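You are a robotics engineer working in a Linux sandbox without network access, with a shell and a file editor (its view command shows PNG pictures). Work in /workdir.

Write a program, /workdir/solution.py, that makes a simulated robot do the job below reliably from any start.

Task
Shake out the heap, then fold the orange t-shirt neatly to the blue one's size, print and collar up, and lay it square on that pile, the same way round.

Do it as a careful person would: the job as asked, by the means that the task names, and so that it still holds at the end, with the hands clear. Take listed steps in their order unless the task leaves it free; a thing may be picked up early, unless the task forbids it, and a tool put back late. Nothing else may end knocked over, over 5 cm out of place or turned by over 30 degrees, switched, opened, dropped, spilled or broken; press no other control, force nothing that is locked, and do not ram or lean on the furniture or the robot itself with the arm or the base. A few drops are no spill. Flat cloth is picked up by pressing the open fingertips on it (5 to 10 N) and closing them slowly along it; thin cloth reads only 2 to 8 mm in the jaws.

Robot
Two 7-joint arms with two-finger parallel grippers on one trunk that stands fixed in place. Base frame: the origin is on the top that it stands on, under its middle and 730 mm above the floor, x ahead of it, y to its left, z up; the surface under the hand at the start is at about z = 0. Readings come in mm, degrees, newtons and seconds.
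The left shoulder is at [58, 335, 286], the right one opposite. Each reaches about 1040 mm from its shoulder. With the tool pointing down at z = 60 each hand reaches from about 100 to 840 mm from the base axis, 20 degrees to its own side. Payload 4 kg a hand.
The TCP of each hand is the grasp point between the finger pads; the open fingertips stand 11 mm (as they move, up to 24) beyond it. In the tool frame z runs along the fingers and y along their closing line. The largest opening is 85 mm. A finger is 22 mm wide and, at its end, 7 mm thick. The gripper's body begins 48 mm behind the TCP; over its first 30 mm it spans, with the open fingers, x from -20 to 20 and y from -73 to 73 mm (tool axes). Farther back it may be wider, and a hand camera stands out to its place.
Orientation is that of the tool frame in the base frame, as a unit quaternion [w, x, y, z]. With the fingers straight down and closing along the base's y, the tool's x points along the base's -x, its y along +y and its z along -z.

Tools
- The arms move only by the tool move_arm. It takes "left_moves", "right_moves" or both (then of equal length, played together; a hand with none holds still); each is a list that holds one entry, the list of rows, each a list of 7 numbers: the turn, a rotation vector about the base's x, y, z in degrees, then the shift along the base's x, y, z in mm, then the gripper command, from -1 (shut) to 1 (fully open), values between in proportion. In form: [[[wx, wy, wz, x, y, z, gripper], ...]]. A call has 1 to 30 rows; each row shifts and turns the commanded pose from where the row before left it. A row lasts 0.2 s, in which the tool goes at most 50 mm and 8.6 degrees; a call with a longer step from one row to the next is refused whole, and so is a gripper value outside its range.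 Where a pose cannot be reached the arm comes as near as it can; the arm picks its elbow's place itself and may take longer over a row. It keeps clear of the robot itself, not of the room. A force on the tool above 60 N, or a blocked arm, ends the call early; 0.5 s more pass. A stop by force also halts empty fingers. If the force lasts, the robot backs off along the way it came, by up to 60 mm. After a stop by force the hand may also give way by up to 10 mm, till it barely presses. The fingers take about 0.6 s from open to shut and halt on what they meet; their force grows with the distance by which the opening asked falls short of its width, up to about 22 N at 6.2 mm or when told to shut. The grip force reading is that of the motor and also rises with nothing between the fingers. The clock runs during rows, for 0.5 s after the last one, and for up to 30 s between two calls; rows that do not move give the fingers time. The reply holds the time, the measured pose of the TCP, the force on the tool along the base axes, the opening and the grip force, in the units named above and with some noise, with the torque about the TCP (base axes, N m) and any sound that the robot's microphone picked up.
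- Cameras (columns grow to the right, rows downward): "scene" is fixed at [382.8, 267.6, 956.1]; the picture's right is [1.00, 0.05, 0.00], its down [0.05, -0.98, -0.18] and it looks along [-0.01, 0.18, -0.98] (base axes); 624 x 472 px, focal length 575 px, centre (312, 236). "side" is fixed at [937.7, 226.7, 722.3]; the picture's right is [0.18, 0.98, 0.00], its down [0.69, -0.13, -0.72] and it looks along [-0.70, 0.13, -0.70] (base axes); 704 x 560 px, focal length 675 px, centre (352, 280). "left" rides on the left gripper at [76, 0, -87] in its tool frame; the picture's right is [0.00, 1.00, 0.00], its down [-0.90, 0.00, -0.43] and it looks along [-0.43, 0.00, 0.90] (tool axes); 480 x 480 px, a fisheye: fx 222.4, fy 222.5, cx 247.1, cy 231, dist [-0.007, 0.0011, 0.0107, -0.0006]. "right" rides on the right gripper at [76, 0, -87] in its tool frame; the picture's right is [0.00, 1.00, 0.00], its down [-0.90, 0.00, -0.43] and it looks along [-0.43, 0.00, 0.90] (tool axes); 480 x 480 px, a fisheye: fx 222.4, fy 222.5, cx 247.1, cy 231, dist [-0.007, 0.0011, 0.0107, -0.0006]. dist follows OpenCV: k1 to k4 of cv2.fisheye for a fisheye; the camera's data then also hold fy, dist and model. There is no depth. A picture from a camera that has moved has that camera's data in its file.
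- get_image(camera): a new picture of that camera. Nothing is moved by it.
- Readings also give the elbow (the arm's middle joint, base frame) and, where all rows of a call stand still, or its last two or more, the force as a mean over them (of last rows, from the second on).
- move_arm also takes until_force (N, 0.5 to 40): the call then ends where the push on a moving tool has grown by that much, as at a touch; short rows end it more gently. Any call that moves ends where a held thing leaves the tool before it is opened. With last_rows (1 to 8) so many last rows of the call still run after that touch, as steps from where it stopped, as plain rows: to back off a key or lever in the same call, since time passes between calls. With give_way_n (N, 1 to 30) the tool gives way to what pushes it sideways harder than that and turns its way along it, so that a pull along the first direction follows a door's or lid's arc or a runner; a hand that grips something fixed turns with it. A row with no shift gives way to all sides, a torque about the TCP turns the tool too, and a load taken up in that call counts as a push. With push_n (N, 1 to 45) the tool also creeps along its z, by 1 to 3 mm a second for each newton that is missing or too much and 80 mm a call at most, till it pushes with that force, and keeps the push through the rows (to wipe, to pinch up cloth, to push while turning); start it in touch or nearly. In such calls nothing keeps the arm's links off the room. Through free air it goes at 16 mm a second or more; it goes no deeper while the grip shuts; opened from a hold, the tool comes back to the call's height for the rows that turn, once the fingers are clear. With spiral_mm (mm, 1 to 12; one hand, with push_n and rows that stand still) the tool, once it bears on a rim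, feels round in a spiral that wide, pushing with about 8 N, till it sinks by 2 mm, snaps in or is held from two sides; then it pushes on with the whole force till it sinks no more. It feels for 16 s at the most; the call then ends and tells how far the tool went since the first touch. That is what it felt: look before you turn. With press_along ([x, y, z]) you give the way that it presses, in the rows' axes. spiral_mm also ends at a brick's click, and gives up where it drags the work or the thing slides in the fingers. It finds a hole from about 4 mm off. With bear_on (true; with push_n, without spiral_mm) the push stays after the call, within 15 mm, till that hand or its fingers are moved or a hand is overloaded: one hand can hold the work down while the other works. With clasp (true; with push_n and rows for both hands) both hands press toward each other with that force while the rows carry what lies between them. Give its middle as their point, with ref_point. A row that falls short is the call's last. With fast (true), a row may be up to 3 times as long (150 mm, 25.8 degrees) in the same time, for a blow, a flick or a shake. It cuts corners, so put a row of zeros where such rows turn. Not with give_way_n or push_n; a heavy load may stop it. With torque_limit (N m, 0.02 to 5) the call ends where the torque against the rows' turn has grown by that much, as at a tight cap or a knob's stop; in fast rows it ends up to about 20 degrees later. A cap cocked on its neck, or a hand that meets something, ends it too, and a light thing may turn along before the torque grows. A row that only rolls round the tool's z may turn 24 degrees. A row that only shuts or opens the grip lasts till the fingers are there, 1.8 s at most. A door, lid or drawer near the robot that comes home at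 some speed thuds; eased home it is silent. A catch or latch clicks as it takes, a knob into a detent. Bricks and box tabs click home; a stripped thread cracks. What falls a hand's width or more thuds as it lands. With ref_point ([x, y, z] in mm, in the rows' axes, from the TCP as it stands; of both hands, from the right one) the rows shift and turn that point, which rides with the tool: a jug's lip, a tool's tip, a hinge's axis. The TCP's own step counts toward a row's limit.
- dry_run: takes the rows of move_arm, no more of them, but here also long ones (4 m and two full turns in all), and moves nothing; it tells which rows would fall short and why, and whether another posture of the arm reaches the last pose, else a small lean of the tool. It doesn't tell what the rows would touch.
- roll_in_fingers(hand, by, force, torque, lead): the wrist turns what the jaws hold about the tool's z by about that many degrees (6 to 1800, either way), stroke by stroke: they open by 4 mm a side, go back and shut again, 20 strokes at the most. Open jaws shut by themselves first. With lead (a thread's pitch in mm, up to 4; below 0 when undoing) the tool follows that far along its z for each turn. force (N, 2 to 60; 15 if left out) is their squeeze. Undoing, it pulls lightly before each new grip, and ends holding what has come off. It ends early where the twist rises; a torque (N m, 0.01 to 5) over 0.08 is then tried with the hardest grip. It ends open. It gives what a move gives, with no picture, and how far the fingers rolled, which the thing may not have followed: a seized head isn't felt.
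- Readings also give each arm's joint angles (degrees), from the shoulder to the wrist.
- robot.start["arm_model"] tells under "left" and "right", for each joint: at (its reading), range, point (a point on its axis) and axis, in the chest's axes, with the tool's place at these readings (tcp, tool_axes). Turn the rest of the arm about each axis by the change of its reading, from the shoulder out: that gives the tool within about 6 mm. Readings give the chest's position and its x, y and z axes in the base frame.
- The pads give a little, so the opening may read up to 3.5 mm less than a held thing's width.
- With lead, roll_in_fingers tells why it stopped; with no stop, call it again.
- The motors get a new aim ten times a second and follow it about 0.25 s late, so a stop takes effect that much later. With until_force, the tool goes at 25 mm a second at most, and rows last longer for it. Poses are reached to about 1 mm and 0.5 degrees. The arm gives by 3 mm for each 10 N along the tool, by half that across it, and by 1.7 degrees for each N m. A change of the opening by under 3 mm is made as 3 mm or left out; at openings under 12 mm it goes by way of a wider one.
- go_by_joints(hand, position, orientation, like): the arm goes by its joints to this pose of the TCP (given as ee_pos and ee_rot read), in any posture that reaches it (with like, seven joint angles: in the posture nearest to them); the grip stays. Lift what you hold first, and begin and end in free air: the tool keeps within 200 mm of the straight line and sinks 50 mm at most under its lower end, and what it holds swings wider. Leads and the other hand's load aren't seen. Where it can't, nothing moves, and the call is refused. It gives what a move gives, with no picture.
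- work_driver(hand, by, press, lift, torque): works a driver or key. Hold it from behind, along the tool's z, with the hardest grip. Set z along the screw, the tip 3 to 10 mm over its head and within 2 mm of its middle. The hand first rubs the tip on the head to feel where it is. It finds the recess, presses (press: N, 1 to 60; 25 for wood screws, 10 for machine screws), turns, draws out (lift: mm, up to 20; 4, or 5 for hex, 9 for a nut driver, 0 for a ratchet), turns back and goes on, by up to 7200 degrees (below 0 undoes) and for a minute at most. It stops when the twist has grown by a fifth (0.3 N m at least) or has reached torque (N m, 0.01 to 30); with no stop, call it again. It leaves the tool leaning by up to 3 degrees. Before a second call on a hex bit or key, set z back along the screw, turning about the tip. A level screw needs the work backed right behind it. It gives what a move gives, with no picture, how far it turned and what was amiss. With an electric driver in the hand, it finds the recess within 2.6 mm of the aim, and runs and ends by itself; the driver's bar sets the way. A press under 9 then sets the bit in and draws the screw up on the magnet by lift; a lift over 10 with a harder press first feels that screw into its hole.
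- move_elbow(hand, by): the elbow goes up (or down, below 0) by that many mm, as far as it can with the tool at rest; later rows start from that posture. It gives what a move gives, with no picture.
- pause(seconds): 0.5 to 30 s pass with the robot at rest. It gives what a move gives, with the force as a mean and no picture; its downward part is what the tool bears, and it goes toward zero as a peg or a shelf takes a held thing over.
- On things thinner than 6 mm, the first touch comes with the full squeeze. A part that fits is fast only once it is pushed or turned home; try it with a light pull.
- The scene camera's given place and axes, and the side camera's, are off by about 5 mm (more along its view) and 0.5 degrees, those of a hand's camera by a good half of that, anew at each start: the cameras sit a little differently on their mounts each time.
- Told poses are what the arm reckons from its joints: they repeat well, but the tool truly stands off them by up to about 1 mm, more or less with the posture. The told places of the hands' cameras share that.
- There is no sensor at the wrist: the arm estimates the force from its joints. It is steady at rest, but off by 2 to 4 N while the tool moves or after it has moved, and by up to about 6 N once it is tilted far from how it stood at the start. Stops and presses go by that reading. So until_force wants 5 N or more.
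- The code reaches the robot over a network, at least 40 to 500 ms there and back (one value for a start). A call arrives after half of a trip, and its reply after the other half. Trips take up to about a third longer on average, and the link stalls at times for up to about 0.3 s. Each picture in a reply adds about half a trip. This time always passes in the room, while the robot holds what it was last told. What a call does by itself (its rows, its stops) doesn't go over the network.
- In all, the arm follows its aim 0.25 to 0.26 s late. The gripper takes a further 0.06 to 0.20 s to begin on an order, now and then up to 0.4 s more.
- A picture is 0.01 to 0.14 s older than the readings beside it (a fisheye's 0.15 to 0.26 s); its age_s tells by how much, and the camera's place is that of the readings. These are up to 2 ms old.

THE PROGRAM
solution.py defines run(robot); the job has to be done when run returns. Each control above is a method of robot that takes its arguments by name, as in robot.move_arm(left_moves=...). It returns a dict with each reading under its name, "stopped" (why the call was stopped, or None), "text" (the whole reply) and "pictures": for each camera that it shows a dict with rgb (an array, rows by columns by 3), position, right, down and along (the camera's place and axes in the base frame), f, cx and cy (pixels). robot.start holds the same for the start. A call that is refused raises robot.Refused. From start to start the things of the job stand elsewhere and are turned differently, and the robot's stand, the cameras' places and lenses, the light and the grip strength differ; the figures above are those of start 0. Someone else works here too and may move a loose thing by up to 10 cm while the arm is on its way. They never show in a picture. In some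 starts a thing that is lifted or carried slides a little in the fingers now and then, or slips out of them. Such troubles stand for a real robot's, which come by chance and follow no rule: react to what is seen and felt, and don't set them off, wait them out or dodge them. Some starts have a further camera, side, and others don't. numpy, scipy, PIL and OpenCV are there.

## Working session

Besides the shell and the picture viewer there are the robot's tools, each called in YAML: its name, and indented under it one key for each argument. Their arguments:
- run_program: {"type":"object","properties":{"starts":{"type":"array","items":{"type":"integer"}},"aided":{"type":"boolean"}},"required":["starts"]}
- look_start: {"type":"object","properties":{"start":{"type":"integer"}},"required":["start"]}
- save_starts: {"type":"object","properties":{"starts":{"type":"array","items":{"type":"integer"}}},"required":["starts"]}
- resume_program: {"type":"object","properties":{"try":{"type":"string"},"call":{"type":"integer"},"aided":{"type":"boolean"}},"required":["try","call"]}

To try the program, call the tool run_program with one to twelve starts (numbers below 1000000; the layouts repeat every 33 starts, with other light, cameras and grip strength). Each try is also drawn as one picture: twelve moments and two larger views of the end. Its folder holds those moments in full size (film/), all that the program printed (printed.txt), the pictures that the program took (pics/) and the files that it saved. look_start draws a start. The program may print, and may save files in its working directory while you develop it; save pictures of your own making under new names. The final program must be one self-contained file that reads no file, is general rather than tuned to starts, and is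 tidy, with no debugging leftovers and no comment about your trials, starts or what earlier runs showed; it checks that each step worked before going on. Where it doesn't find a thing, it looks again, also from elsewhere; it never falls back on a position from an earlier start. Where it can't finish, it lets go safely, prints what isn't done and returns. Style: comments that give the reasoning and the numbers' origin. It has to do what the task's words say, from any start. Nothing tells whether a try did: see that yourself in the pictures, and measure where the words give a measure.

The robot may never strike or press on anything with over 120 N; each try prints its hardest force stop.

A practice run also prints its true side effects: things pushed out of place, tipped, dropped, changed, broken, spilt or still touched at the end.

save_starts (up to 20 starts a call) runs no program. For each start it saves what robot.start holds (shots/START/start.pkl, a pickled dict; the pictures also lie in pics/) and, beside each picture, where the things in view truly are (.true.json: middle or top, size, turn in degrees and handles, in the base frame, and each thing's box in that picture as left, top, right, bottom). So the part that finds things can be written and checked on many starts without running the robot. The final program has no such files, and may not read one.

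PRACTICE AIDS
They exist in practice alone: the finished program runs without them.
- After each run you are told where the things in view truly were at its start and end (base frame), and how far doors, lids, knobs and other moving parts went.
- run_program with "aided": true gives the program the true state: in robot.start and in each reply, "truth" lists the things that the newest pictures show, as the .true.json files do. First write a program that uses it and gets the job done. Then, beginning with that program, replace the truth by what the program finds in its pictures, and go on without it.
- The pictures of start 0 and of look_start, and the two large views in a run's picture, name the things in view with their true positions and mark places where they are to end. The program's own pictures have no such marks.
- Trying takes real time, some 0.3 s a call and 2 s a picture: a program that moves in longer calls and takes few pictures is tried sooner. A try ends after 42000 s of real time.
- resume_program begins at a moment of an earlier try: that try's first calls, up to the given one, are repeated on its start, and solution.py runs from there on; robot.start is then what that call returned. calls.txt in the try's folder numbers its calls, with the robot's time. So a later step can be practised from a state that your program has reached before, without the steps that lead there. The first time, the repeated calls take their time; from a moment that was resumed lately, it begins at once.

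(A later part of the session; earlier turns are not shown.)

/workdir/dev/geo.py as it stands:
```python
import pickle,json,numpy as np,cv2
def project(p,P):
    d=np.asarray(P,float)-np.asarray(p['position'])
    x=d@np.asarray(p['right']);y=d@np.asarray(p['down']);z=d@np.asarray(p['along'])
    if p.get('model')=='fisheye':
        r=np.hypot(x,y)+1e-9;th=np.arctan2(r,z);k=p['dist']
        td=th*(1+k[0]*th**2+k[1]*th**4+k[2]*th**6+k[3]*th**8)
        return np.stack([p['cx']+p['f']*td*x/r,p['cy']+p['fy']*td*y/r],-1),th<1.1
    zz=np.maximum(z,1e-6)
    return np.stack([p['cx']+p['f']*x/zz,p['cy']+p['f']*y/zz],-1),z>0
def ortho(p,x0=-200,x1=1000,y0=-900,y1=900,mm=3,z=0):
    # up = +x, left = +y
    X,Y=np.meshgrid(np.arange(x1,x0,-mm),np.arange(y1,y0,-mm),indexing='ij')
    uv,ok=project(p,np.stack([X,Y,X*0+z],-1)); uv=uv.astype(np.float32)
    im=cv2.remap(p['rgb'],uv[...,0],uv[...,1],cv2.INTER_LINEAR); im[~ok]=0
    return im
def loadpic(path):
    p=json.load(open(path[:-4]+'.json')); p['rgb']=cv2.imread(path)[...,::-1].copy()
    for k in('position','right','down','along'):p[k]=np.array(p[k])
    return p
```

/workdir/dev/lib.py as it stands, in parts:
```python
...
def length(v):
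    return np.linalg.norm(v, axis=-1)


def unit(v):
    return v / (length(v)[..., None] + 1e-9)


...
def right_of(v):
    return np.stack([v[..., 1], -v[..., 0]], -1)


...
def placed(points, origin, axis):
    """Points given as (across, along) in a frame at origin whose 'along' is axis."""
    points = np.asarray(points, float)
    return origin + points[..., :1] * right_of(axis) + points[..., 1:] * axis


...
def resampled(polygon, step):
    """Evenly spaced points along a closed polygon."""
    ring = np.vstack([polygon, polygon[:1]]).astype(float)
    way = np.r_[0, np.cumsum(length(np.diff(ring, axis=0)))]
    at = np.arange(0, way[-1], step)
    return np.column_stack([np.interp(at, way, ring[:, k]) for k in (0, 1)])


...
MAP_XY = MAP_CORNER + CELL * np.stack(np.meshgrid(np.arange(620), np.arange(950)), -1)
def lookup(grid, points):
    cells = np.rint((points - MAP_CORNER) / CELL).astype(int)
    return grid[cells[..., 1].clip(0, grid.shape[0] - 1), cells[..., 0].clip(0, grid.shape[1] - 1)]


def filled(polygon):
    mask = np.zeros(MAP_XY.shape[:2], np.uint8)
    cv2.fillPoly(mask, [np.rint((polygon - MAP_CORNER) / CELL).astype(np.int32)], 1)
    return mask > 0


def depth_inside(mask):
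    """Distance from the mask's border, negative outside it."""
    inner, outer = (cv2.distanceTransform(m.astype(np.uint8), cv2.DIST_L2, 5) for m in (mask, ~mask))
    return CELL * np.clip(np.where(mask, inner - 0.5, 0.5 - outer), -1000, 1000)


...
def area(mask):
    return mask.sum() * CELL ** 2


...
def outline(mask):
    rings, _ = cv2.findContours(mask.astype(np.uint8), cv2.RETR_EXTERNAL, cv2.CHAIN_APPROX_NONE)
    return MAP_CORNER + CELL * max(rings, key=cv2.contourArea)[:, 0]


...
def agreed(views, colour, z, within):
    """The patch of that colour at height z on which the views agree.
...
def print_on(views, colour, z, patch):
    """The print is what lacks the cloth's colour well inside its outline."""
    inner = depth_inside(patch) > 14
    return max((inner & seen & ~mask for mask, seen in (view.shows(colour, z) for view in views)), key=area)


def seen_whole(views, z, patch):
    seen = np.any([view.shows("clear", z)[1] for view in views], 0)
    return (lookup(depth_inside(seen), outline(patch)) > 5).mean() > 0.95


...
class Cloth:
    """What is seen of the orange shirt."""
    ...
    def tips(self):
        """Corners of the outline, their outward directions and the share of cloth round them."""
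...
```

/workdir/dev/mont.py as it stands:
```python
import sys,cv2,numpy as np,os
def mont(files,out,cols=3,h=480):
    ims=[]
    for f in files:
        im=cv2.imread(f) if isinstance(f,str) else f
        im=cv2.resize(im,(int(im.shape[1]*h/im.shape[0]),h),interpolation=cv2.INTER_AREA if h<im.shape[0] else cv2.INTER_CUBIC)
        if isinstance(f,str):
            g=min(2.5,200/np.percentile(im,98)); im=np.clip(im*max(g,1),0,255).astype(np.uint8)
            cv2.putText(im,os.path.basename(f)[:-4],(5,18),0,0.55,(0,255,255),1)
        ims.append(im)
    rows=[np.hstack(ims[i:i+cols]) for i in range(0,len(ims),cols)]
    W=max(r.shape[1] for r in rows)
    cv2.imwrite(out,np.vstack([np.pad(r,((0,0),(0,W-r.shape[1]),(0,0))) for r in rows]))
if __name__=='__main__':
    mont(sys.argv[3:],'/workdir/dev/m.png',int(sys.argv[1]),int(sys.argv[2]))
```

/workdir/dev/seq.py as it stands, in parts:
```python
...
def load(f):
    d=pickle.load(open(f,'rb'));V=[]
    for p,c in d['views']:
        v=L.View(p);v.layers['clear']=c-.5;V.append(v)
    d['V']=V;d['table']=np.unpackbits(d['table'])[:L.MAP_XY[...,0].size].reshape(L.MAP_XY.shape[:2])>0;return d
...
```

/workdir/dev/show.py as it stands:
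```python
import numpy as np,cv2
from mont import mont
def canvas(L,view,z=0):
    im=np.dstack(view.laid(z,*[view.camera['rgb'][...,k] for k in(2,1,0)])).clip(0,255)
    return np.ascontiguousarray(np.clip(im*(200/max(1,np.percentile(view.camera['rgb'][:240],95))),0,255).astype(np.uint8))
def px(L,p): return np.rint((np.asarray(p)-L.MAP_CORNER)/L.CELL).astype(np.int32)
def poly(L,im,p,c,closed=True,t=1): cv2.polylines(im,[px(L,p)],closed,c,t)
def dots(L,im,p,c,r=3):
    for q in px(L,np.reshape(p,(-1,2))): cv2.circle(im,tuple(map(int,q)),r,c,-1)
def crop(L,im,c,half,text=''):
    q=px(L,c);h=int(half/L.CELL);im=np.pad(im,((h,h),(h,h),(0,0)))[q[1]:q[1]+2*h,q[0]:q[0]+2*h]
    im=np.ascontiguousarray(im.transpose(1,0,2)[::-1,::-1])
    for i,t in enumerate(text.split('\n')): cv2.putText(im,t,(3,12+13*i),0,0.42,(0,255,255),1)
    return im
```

View /workdir/dev/m.png

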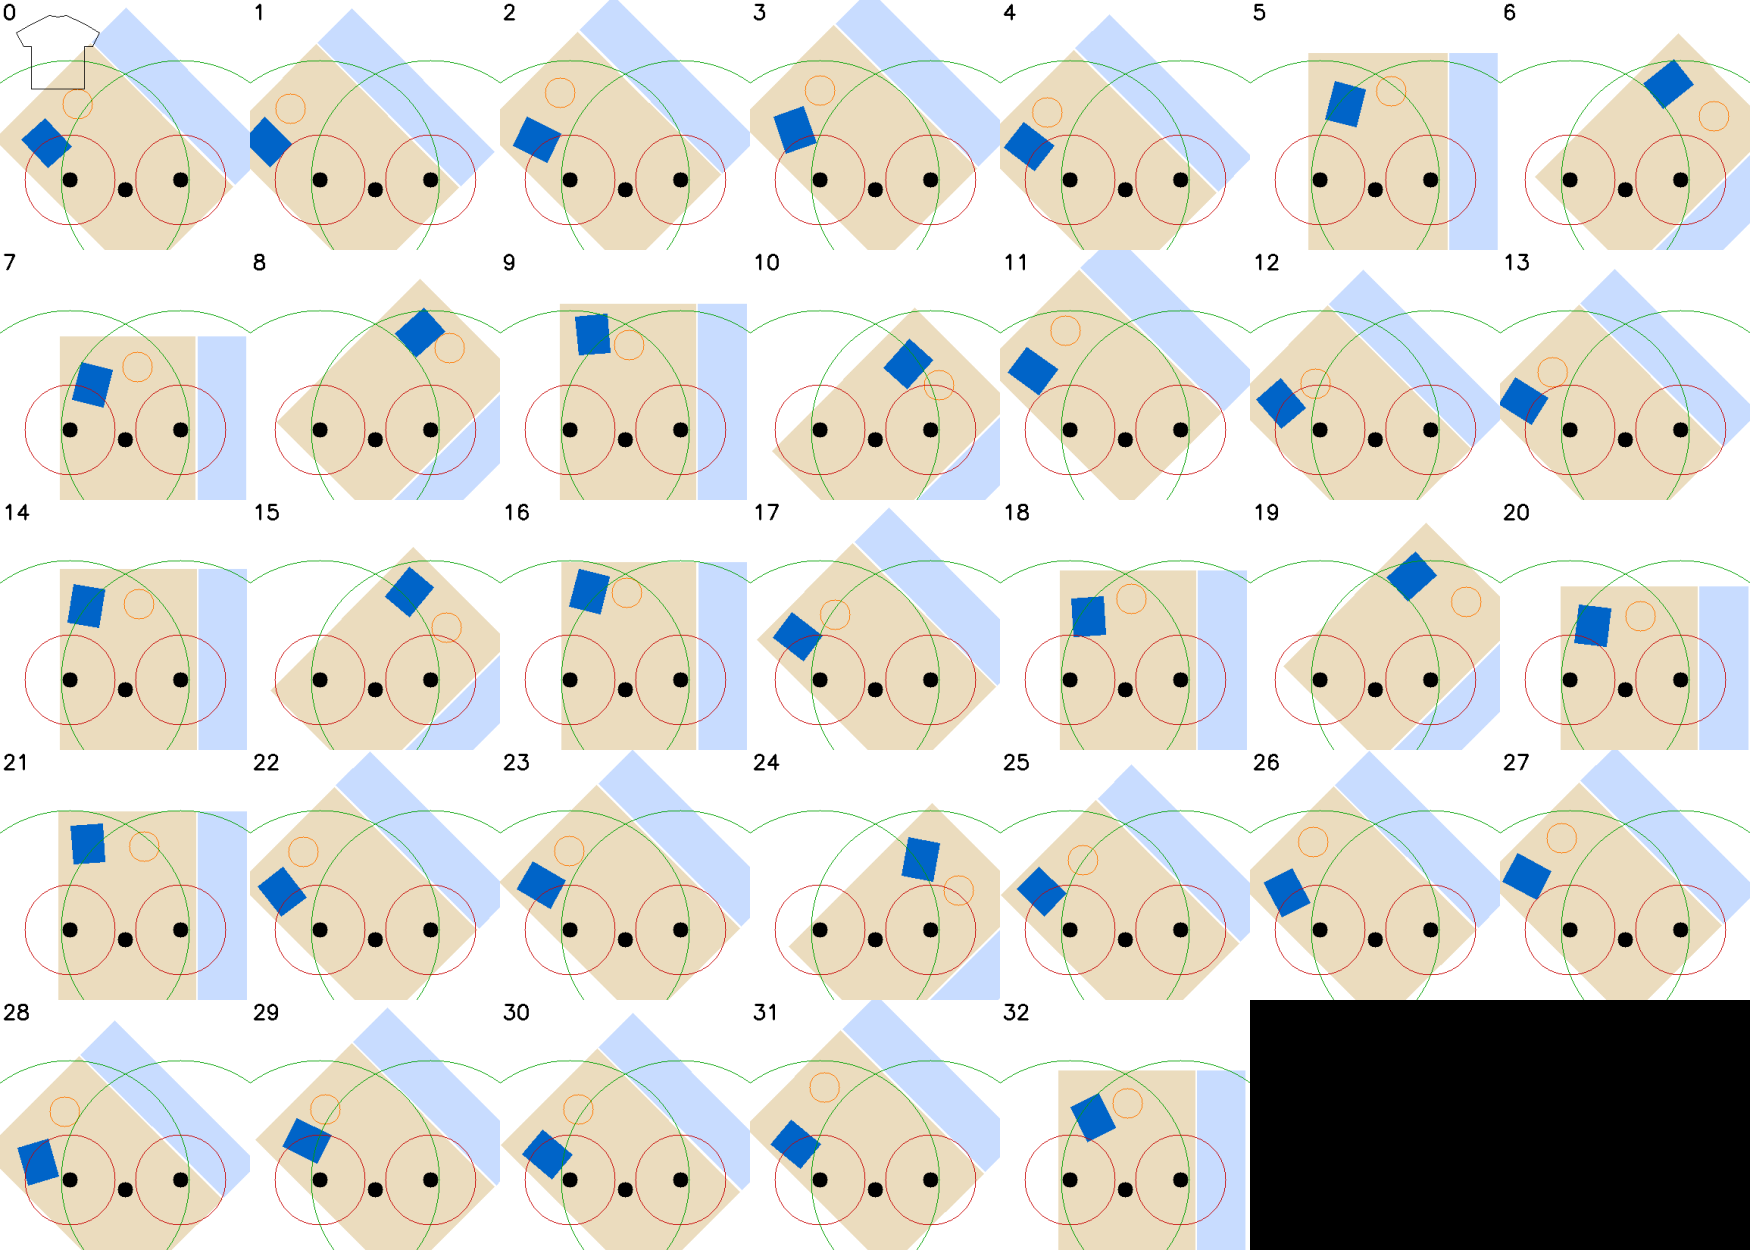

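```bash
cd /workdir; cat dev/sn.py dev/z.py dev/seq.py dev/lg.sh dev/ed.py; grep -c . runs/007_*/log.txt; grep -h "^box" runs/007_start{113,115,108,120,117}/log.txt
```

```text
# sn.py run cols h half last start...  : last side/scene snapshots, cropped round the shirt
import sys,glob,re,cv2,numpy as np
from geo import *
from mont import mont
run,cols,h,half,last=sys.argv[1],*map(int,sys.argv[2:6]);ims=[]
for s in sys.argv[6:]:
    fs=sorted(glob.glob(f'../runs/{run}_start{s}/pics/*_s*.png'))[-last:]
    for f in fs:
        im=cv2.imread(f);x=cv2.GaussianBlur(im,(0,0),1.5).astype(float)+3;r=np.log(x[...,2]/x[...,1]);w=np.log(x[...,2]/x[...,0])
        m=cv2.morphologyEx(((r>.5)&(w>1.)).astype(np.uint8),cv2.MORPH_OPEN,np.ones((7,7)));n,l,st,c=cv2.connectedComponentsWithStats(m)
        c=c[1+st[1:,4].argmax()].astype(int) if n>1 else (300,200)
        im=np.clip(im*min(2.5,max(1,210/np.percentile(im,97))),0,255).astype(np.uint8)
        im=np.pad(im,((half,half),(half,half),(0,0)))[c[1]:c[1]+2*half,c[0]:c[0]+2*half].copy();cv2.putText(im,s+':'+f.split('/')[-1][:3],(3,14),0,.45,(0,255,255));ims.append(im)
mont(ims,'m.png',cols,h)
import sys
from seq import *
run,cols,h,half=sys.argv[1],*map(int,sys.argv[2:5])
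mont([tile(f'../runs/{run}_start{a.split(":")[0]}/look_{int(a.split(":")[1]):03d}.pkl',half,float((a+':5').split(':')[2]))[0] for a in sys.argv[5:]],'m.png',cols,h)
import sys,pickle,glob,numpy as np,lib as L
from show import *
def load(f):
    d=pickle.load(open(f,'rb'));V=[]
    for p,c in d['views']:
        v=L.View(p);v.layers['clear']=c-.5;V.append(v)
    d['V']=V;d['table']=np.unpackbits(d['table'])[:L.MAP_XY[...,0].size].reshape(L.MAP_XY.shape[:2])>0;return d
def tile(f,half=320,z=5,k=0):
    d=load(f);T=d['T'];im=canvas(L,d['V'][k],z)
    if T:
        for p,c in zip(T['own_corners']+[T['neck']],[(255,0,0),(255,255,0),(0,255,0),(0,255,255),(255,255,255)]):dots(L,im,p[:2],c,3 if half>250 else 1)
        c=T['centre'][:2]
    else:
        m=L.agreed(d['V'],'orange',5,d['table']);c=L.MAP_XY[m].mean(0) if m.any() else L.MIDDLE
    return crop(L,im,c,half,f.split('start')[1].replace('/look_',':')[:-4]+' t%d'%d['t']+(' %.2f'%T['lies_open'] if T else '')),T
if __name__=='__main__':
    run,cols,h=sys.argv[1],int(sys.argv[2]),int(sys.argv[3]);ims=[]
    for s in sys.argv[4:]:
        row=[];last=None
        for f in sorted(glob.glob(f'../runs/{run}_start{s}/look_*.pkl'))[2:]:
            im,T=tile(f);q=np.array(T['own_corners']) if T else np.random.rand(1)*1e5
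            if last is not None and np.abs(q-last).max()>12:row.append(im)
            last=q
        ims+=row+[im*0]*(-len(row)%cols)
    mont(ims,'m.png',cols,h)
# lg.sh run start from to
awk -v a=$3 -v b=$4 '/^[0-9]+ /{n=$1} n>=a&&n<=b' /workdir/runs/$1_start$2/log.txt | grep -v "${5:-#}\|stops so far\|^plan look\|^pile" | sed 's/ real [0-9]*//; s/ cpu.*//; s/the force on the tool//' | cut -c1-170
def ed(p,*pairs):
    p='/workdir/'+p;s=open(p).read()
    for a,b in zip(pairs[::2],pairs[1::2]):
        if isinstance(a,tuple):
            i=s.index(a[0]);j=s.index(a[1],i) if a[1] else len(s);s=s[:i]+b+s[j:]
        else:
            assert a in s,a;s=s.replace(a,b)
    open(p,'w').write(s)
runs/007_start100/log.txt:268
runs/007_start102/log.txt:305
runs/007_start107/log.txt:277
runs/007_start108/log.txt:269
runs/007_start110/log.txt:332
runs/007_start113/log.txt:314
runs/007_start115/log.txt:267
runs/007_start116/log.txt:296
runs/007_start117/log.txt:316
runs/007_start118/log.txt:219
runs/007_start120/log.txt:275
runs/007_start122/log.txt:271
box 83 [433,-19] 159 [179,428] out 10 full 0.99
box 95 [340,14] 161 [184,225] out 4 full 0.96
box 112 [569,235] 156 [161,259] out 16 full 0.88
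box 83 [440,-56] 161 [189,430] out 7 full 0.97
box 94 [341,-23] 160 [191,216] out 5 full 0.95
box 113 [619,212] 179 [180,227] out 1 full 0.91
box 86 [390,-39] -48 [192,436] out 7 full 0.96
box 97 [460,-116] -47 [192,228] out 4 full 0.94
box 114 [572,235] -169 [196,234] out 5 full 0.92
box 106 [423,-68] -20 [184,422] out 9 full 0.98
box 117 [518,-101] -21 [184,227] out 4 full 0.94
```

```bash
cd /workdir/dev; python3 sn.py 007 6 300 130 12 113 108
```

```text
(no output)
```

View /workdir/dev/m.png

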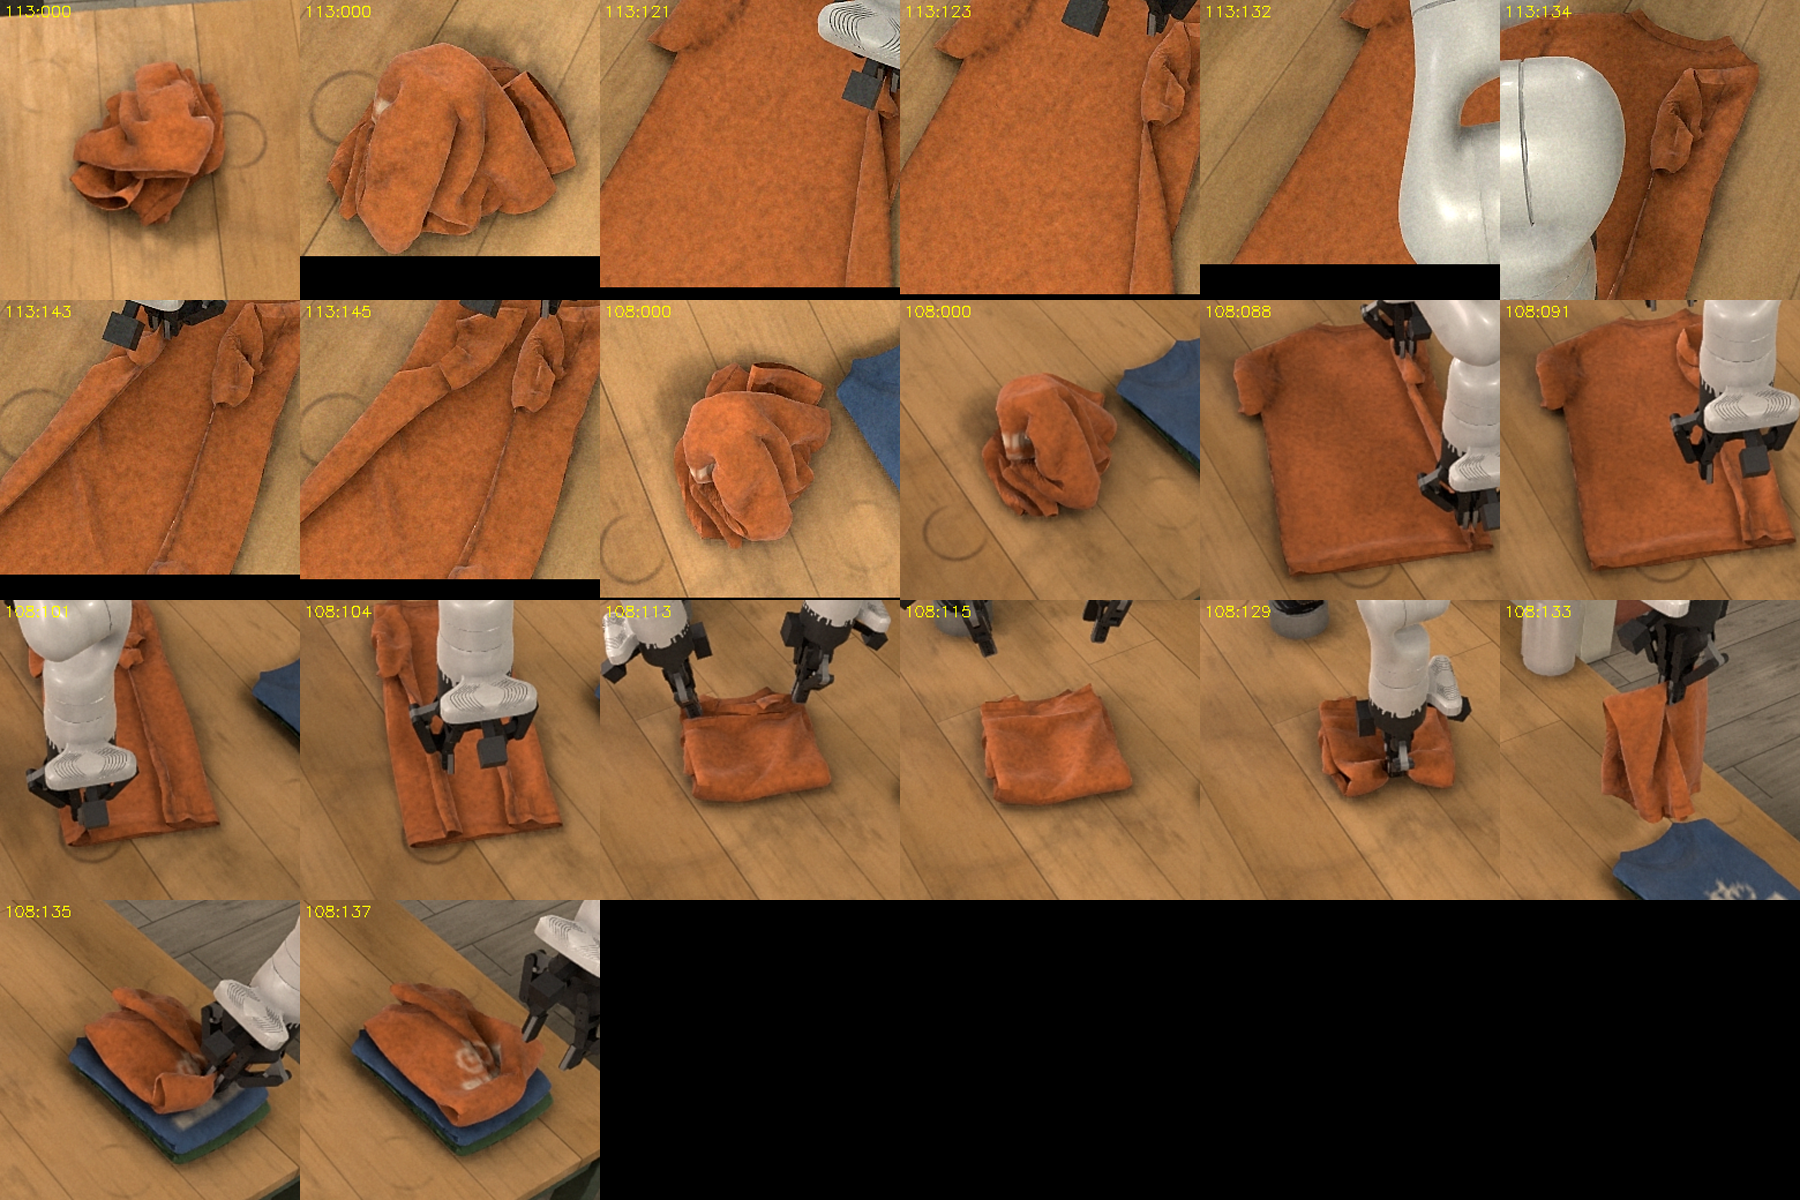

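```bash
cd /workdir/dev; python3 seq.py 007 10 195 100 102 107 110 116 118 122 117 120
```

```text
(no output)
```

View /workdir/dev/m.png

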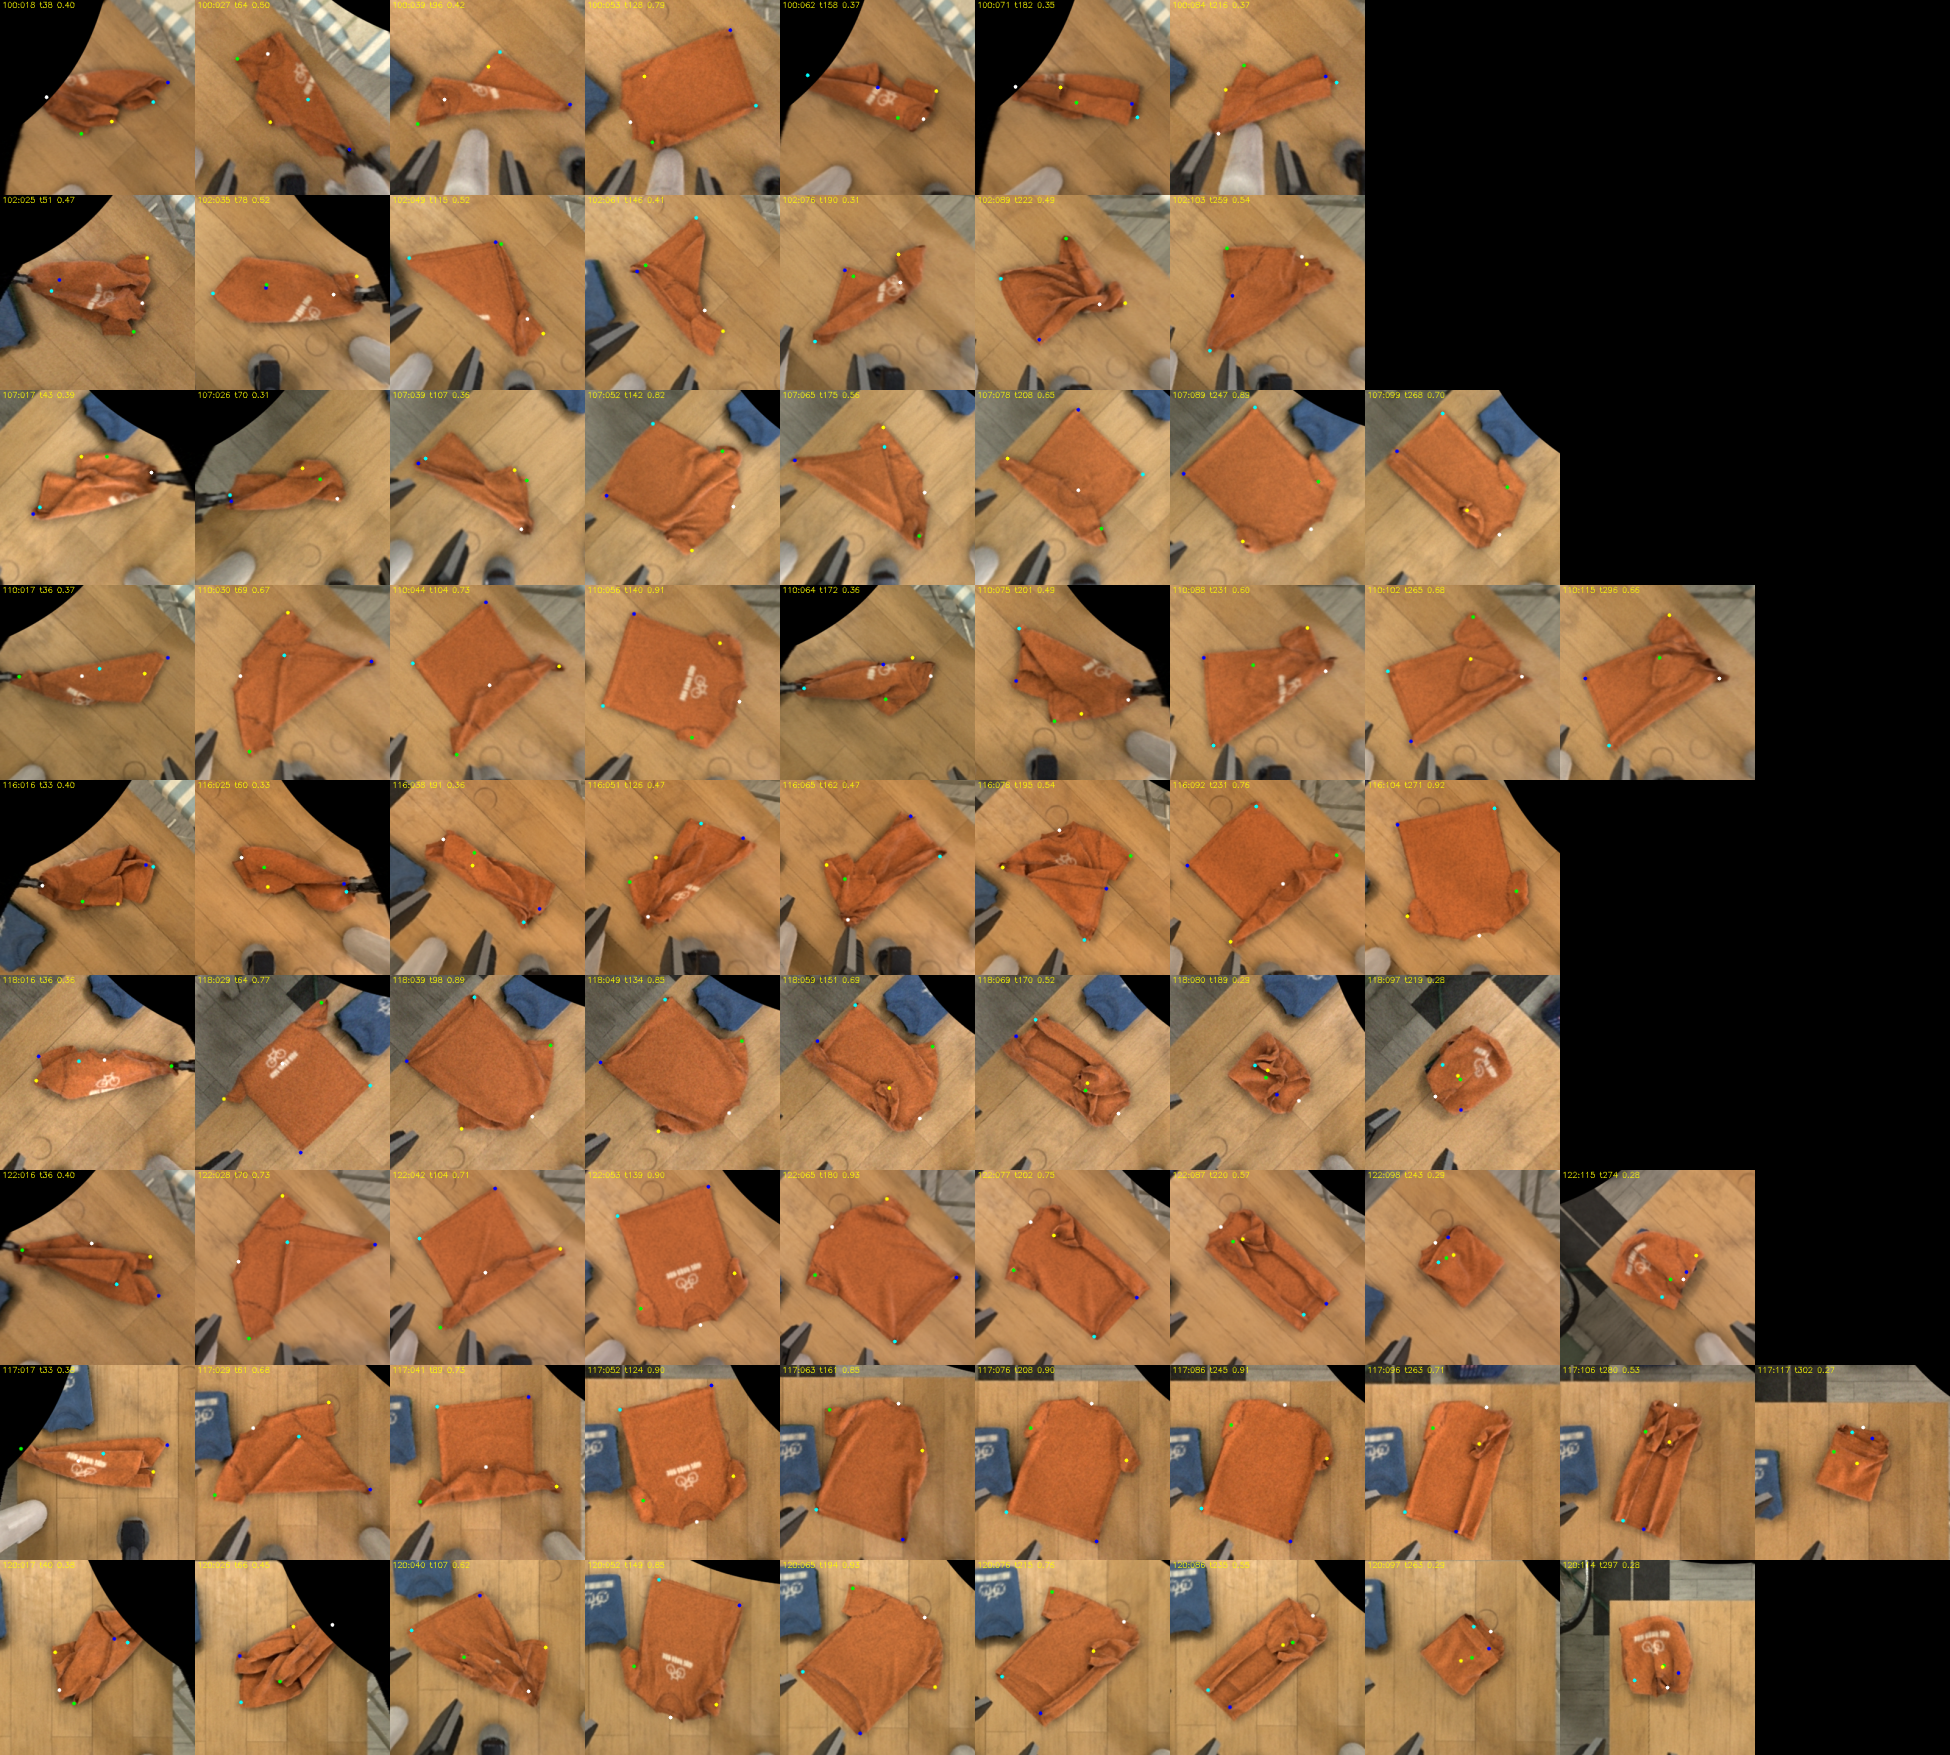

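```bash
cd /workdir/dev; export OMP_NUM_THREADS=1; cat > cache.py <<'E'
# cache.py run... : masks of all looks with truth
import sys,glob,pickle,os,numpy as np,lib as L
from seq import load
def one(f):
    d=load(f)
    if not d['T']:return None
    m=L.agreed(d['V'],'orange',4.,d['table'])
    if L.area(m)<80**2:return None
    return dict(f=f,name=f.split('start')[1].replace('/look_',':')[:-4],T=d['T'],t=d['t'],n=len(d['V']),whole=L.seen_whole(d['V'],4.,m),rim=L.outline(m),up=L.area(L.print_on(d['V'],'orange',4.,m)))
if __name__=='__main__':
    from multiprocessing import Pool
    for run in sys.argv[1:]:
        r=[x for x in Pool(2).map(one,sorted(glob.glob(f'../runs/{run}_start*/look_*.pkl'))) if x]
        pickle.dump(r,open(f'cache_{run}.pkl','wb'));print(run,len(r))
E
time python3 cache.py 006 007
cat > t8.py <<'E'
import pickle,numpy as np,lib as L
R=sum((pickle.load(open(f'cache_{r}.pkl','rb')) for r in('006','007')),[])
def cloth(x):
    c=L.Cloth.__new__(L.Cloth);c.mask=L.filled(x['rim']);c.rim=L.resampled(x['rim'],3);c.depth=L.depth_inside(c.mask);c.centre=L.MAP_XY[c.mask].mean(0);return c
if __name__=='__main__':
  last={}
  for x in R:
    if x['t']<22 and x['T']['top_z']>90: last[x['name'].split(':')[0]]=x
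  for x in last.values():
    c=cloth(x);t,o,b=c.tips();P=np.array(x['T']['own_corners']+[x['T']['neck']])[:,:2];d=L.length(t-c.centre)
    sc=20*b-d/10
    print(x['name'],*['%s b%.2f d%d s%.1f|'%((['H1','H2','S1','S2','N'][L.length(P-t[k]).argmin()] if L.length(P-t[k]).min()<35 else '--'),b[k],d[k],sc[k]-sc.min()) for k in sc.argsort()[:4]])
E
python3 t8.py
```

```text
006 132
007 146
66:009 S1 b0.36 d112 s0.0| S2 b0.40 d109 s1.1| -- b0.41 d109 s1.3| N b0.37 d98 s1.5|
68:012 S1 b0.36 d112 s0.0| -- b0.41 d111 s1.1| S1 b0.41 d110 s1.2| -- b0.37 d102 s1.3|
69:010 S1 b0.37 d111 s0.0| S2 b0.40 d108 s0.8| -- b0.43 d108 s1.4| N b0.38 d97 s1.6|
77:008 S1 b0.36 d112 s0.0| S2 b0.40 d109 s1.0| -- b0.41 d109 s1.3| N b0.37 d98 s1.4|
80:010 S1 b0.38 d112 s0.0| S2 b0.38 d112 s0.2| S1 b0.41 d111 s0.8| -- b0.43 d112 s1.1|
83:008 S1 b0.35 d111 s0.0| N b0.37 d102 s1.3| -- b0.41 d108 s1.4| H1 b0.37 d97 s1.9|
88:010 S1 b0.37 d112 s0.0| S2 b0.40 d109 s1.0| -- b0.41 d110 s1.0| N b0.37 d99 s1.4|
89:009 S1 b0.37 d109 s0.0| S2 b0.40 d109 s0.4| N b0.35 d100 s0.5| -- b0.40 d110 s0.5|
91:008 S1 b0.38 d110 s0.0| N b0.35 d101 s0.4| S2 b0.40 d108 s0.5| -- b0.37 d99 s0.9|
92:013 S1 b0.36 d112 s0.0| S2 b0.39 d110 s0.9| -- b0.42 d110 s1.6| -- b0.40 d105 s1.6|
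95:009 S1 b0.35 d112 s0.0| N b0.35 d99 s1.3| N b0.38 d103 s1.5| S2 b0.40 d106 s1.6|
97:013 -- b0.38 d117 s0.0| S1 b0.38 d115 s0.2| -- b0.39 d112 s0.6| N b0.37 d107 s0.7|
100:010 S1 b0.36 d111 s0.0| S2 b0.40 d108 s1.2| -- b0.41 d109 s1.2| N b0.38 d97 s1.7|
102:009 S1 b0.35 d113 s0.0| S2 b0.39 d109 s1.1| -- b0.37 d101 s1.6| -- b0.42 d108 s1.9|
107:009 S1 b0.39 d110 s0.0| S2 b0.39 d109 s0.1| -- b0.37 d100 s0.6| -- b0.43 d108 s1.1|
108:008 S1 b0.33 d115 s0.0| S2 b0.40 d110 s1.8| -- b0.41 d111 s2.0| N b0.37 d99 s2.4|
110:009 S1 b0.33 d114 s0.0| S2 b0.40 d110 s1.7| -- b0.41 d109 s1.9| -- b0.37 d99 s2.2|
113:009 S2 b0.39 d113 s0.0| S1 b0.39 d111 s0.1| -- b0.42 d111 s0.9| -- b0.37 d99 s1.1|
115:010 S1 b0.34 d113 s0.0| -- b0.40 d111 s1.3| S2 b0.40 d111 s1.5| N b0.38 d97 s2.2|
116:008 S1 b0.37 d109 s0.0| S2 b0.40 d107 s0.7| -- b0.38 d101 s0.8| N b0.37 d98 s0.9|
117:008 S1 b0.37 d111 s0.0| -- b0.40 d110 s0.9| S2 b0.40 d109 s0.9| N b0.38 d102 s1.1|
118:008 S1 b0.37 d111 s0.0| S2 b0.38 d112 s0.3| -- b0.41 d112 s0.7| -- b0.40 d106 s1.1|
120:009 S1 b0.39 d112 s0.0| S2 b0.40 d112 s0.0| -- b0.40 d113 s0.1| -- b0.39 d98 s1.2|
122:008 S1 b0.36 d112 s0.0| S2 b0.40 d110 s1.0| N b0.36 d100 s1.1| -- b0.41 d110 s1.2|
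real	0m26.642s
user	0m44.335s
sys	0m6.633s
```

```bash
cd /workdir/dev; export OMP_NUM_THREADS=1; cat > t9.py <<'E'
from t8 import *
import itertools
from lib import *
seen=set()
for x in R:
    T=x['T'];key=(x['name'].split(':')[0],tuple(np.round(np.array(T['own_corners']).ravel()/25)))
    if not x['whole'] or x['n']<2 or T['top_z']>90 or key in seen or not .3<T['lies_open']<.84: continue
    seen.add(key);c=cloth(x);H=np.array(T['own_corners'])[:2,:2];corners,_,_=c.tips();out=[]
    for a,b in itertools.permutations(corners,2):
        half,middle,inward=length(b-a)/2,(a+b)/2,-right_of(unit(b-a))
        if not 0.8<half/158<1.1 or lookup(c.depth,middle+40*inward)<15: continue
        f=lambda p:np.sqrt(np.mean(lookup(c.depth,placed(p,middle,inward))**2))
        e=f([(s,0) for s in np.linspace(-half,half,12)]);s=sorted(f([(s,t) for t in(15,30,45,60,75,90)]) for s in(-half,half))
        err=min(max(length(a-H[0]),length(b-H[1])),max(length(a-H[1]),length(b-H[0])))
        dep=((c.rim-middle)@inward).max()
        if e<12 and s[0]<25: out.append((np.sqrt((2*e*e+s[0]**2+s[1]**2)/4),'%s %.2f e%d s%d/%d D%d'%('TRUE' if err<40 else 'f%d'%err,half/158,e,*s,dep)))
    vis=length(H[0]-H[1])>255 and lookup(c.depth,H).max()<15
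    if out or vis: print(x['name'],T['lies_open'],'VIS' if vis else '   ',*['[%.0f %s]'%o for o in sorted(out)[:3]])
E
python3 t9.py
```

```text
66:024 0.4     [15 f172 0.96 e9 s8/24 D185]
66:039 0.4     [10 f185 1.02 e3 s4/19 D197]
66:052 0.55 VIS [7 TRUE 0.96 e6 s4/9 D267] [11 f308 0.84 e10 s9/12 D340] [14 f267 1.07 e9 s5/23 D254]
68:026 0.41     [19 f104 0.94 e1 s12/36 D159]
69:055 0.72 VIS [5 TRUE 0.96 e1 s2/9 D345]
77:042 0.45 VIS [16 TRUE 0.97 e11 s2/28 D339]
77:056 0.33     [25 f297 0.97 e8 s20/43 D141]
80:060 0.68 VIS [3 TRUE 0.98 e2 s3/4 D300]
83:030 0.59     [8 TRUE 0.85 e4 s7/12 D407] [12 TRUE 0.89 e3 s4/22 D406] [29 f411 0.89 e3 s4/56 D269]
83:045 0.82     [6 TRUE 0.84 e4 s3/9 D413] [14 f303 1.03 e6 s5/26 D385] [17 f303 0.97 e10 s8/29 D389]
83:090 0.42     [17 f163 0.96 e10 s3/30 D222] [22 f182 0.90 e6 s12/40 D210] [22 f182 0.96 e6 s12/40 D205]
88:025 0.41     [29 f217 0.92 e4 s17/54 D167]
88:041 0.42     [15 f219 1.05 e9 s14/22 D182]
88:055 0.45     [31 f237 0.88 e7 s17/58 D199]
88:077 0.6 VIS [6 TRUE 0.90 e2 s2/11 D270] [7 f280 0.84 e3 s6/11 D409] [9 f266 0.87 e9 s8/9 D401]
89:023 0.44     [17 f41 0.80 e1 s18/29 D183]
89:037 0.44     [22 f289 0.84 e11 s18/35 D244] [28 f247 0.95 e7 s16/53 D201]
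89:051 0.44     [14 f205 1.03 e9 s9/23 D204] [30 f254 0.91 e11 s16/54 D207]
89:065 0.46     [30 f251 0.86 e8 s17/57 D222]
89:088 0.72 VIS [5 TRUE 0.98 e5 s2/4 D308] [23 f57 0.80 e1 s6/45 D309]
91:057 0.36     [12 f270 1.07 e7 s13/16 D168] [17 f268 1.02 e9 s7/30 D155] [25 f282 0.85 e9 s10/47 D153]
91:071 0.76     [21 f336 1.05 e10 s23/32 D401] [24 f367 0.83 e8 s10/45 D390]
92:028 0.37     [21 f347 0.98 e9 s24/30 D167]
95:041 0.4     [13 TRUE 0.82 e5 s14/20 D321] [18 f351 1.10 e9 s22/25 D245]
95:053 0.35     [19 f349 1.04 e11 s14/31 D162]
95:075 0.53     [20 f274 1.00 e8 s7/37 D257]
97:028 0.44     [28 f214 1.00 e1 s17/52 D186]
97:048 0.47     [31 f239 0.87 e2 s18/58 D204]
97:063 0.48     [22 f203 0.88 e11 s10/38 D224] [31 f270 0.88 e8 s18/57 D248]
100:039 0.42 VIS [17 TRUE 0.93 e6 s4/32 D350] [21 TRUE 0.94 e11 s2/39 D352]
100:053 0.79 VIS [5 TRUE 0.86 e4 s5/6 D422] [28 f326 1.03 e4 s4/55 D291] [29 f384 0.98 e5 s23/53 D288]
100:084 0.37     [15 f349 1.06 e4 s19/20 D190]
102:049 0.52 VIS [14 TRUE 0.86 e2 s15/23 D381] [15 f335 1.05 e4 s20/21 D301] [18 TRUE 0.97 e6 s21/27 D382]
102:061 0.41 VIS [7 TRUE 0.85 e3 s8/11 D386] [10 f325 1.10 e4 s4/18 D271] [16 f284 0.97 e4 s4/30 D271]
102:076 0.31 VIS [13 f216 0.87 e11 s8/19 D190] [15 TRUE 0.84 e7 s9/26 D243] [18 f216 1.01 e8 s12/32 D181]
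102:089 0.49     [13 f312 0.86 e10 s10/19 D314] [16 f299 0.91 e10 s17/21 D304]
102:103 0.54     [28 f332 0.88 e3 s7/56 D284] [30 f340 0.95 e10 s17/54 D279]
107:052 0.82 VIS [10 f329 1.08 e5 s5/17 D370] [15 f314 1.04 e8 s7/26 D376] [16 f306 0.94 e9 s13/24 D366]
107:078 0.65 VIS [5 TRUE 0.95 e1 s4/8 D312] [19 f316 1.05 e5 s20/29 D309]
108:050 0.68 VIS [4 TRUE 0.97 e3 s1/5 D310] [12 TRUE 0.89 e2 s8/20 D322] [27 f325 1.06 e7 s24/46 D317]
108:072 0.73     [24 f332 1.05 e11 s6/44 D296] [30 f414 0.85 e2 s14/57 D286]
108:083 0.55     [28 f339 1.08 e3 s1/55 D195] [29 f339 1.04 e2 s11/56 D195]
110:044 0.73 VIS [5 TRUE 0.96 e3 s2/7 D324]
110:088 0.6 VIS [10 TRUE 0.93 e6 s5/17 D408] [29 f405 0.97 e2 s9/56 D276] [30 f409 1.04 e10 s9/56 D274]
110:102 0.68     [8 TRUE 0.85 e4 s7/11 D440] [9 f440 0.94 e8 s3/13 D437]
110:115 0.66     [9 TRUE 0.85 e3 s7/15 D425] [11 f433 0.88 e7 s4/18 D435]
113:040 0.52 VIS [19 TRUE 0.96 e8 s23/26 D394] [20 TRUE 0.98 e6 s24/31 D394] [21 TRUE 0.92 e11 s22/30 D404]
113:052 0.58 VIS [20 f282 1.05 e11 s24/28 D318]
113:077 0.69 VIS [6 TRUE 0.97 e7 s2/5 D311]
113:098 0.76 VIS [16 f62 0.82 e4 s2/30 D427]
113:108 0.73     [31 f380 0.83 e1 s17/58 D290]
113:118 0.56     [31 f381 0.85 e2 s16/58 D251]
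115:050 0.69 VIS [3 TRUE 0.96 e1 s3/5 D298] [25 f309 1.02 e2 s19/45 D303]
115:073 0.75     [20 f353 1.05 e11 s24/26 D289]
116:051 0.47     [25 f339 1.04 e10 s23/41 D209]
116:078 0.54     [17 f128 0.98 e10 s17/26 D365]
116:092 0.76 VIS [8 TRUE 0.95 e7 s1/10 D343]
117:041 0.73 VIS [4 TRUE 0.99 e4 s2/5 D325]
117:096 0.71     [29 f275 0.90 e5 s5/57 D271]
117:106 0.53     [29 f414 1.05 e11 s7/54 D195] [30 f398 0.99 e1 s17/56 D191]
118:029 0.77 VIS [5 TRUE 0.98 e4 s3/5 D325] [23 f334 1.01 e1 s15/42 D331]
118:069 0.52     [29 f293 0.88 e4 s14/56 D191]
120:040 0.62     [10 TRUE 0.86 e5 s6/16 D411] [29 f400 0.95 e9 s3/55 D273] [29 f296 0.93 e7 s8/56 D257]
120:076 0.76     [27 f323 1.08 e4 s7/53 D332] [30 f397 0.83 e4 s16/57 D325]
120:086 0.55     [28 f321 1.06 e3 s10/54 D193] [31 f388 0.87 e4 s23/57 D198]
122:042 0.71 VIS [4 TRUE 0.95 e1 s4/6 D316] [31 f332 0.89 e2 s20/57 D322]
122:077 0.75     [31 f405 0.86 e3 s24/57 D292]
122:087 0.57     [30 f391 0.81 e1 s13/57 D200] [31 f401 0.96 e8 s16/57 D196]
```

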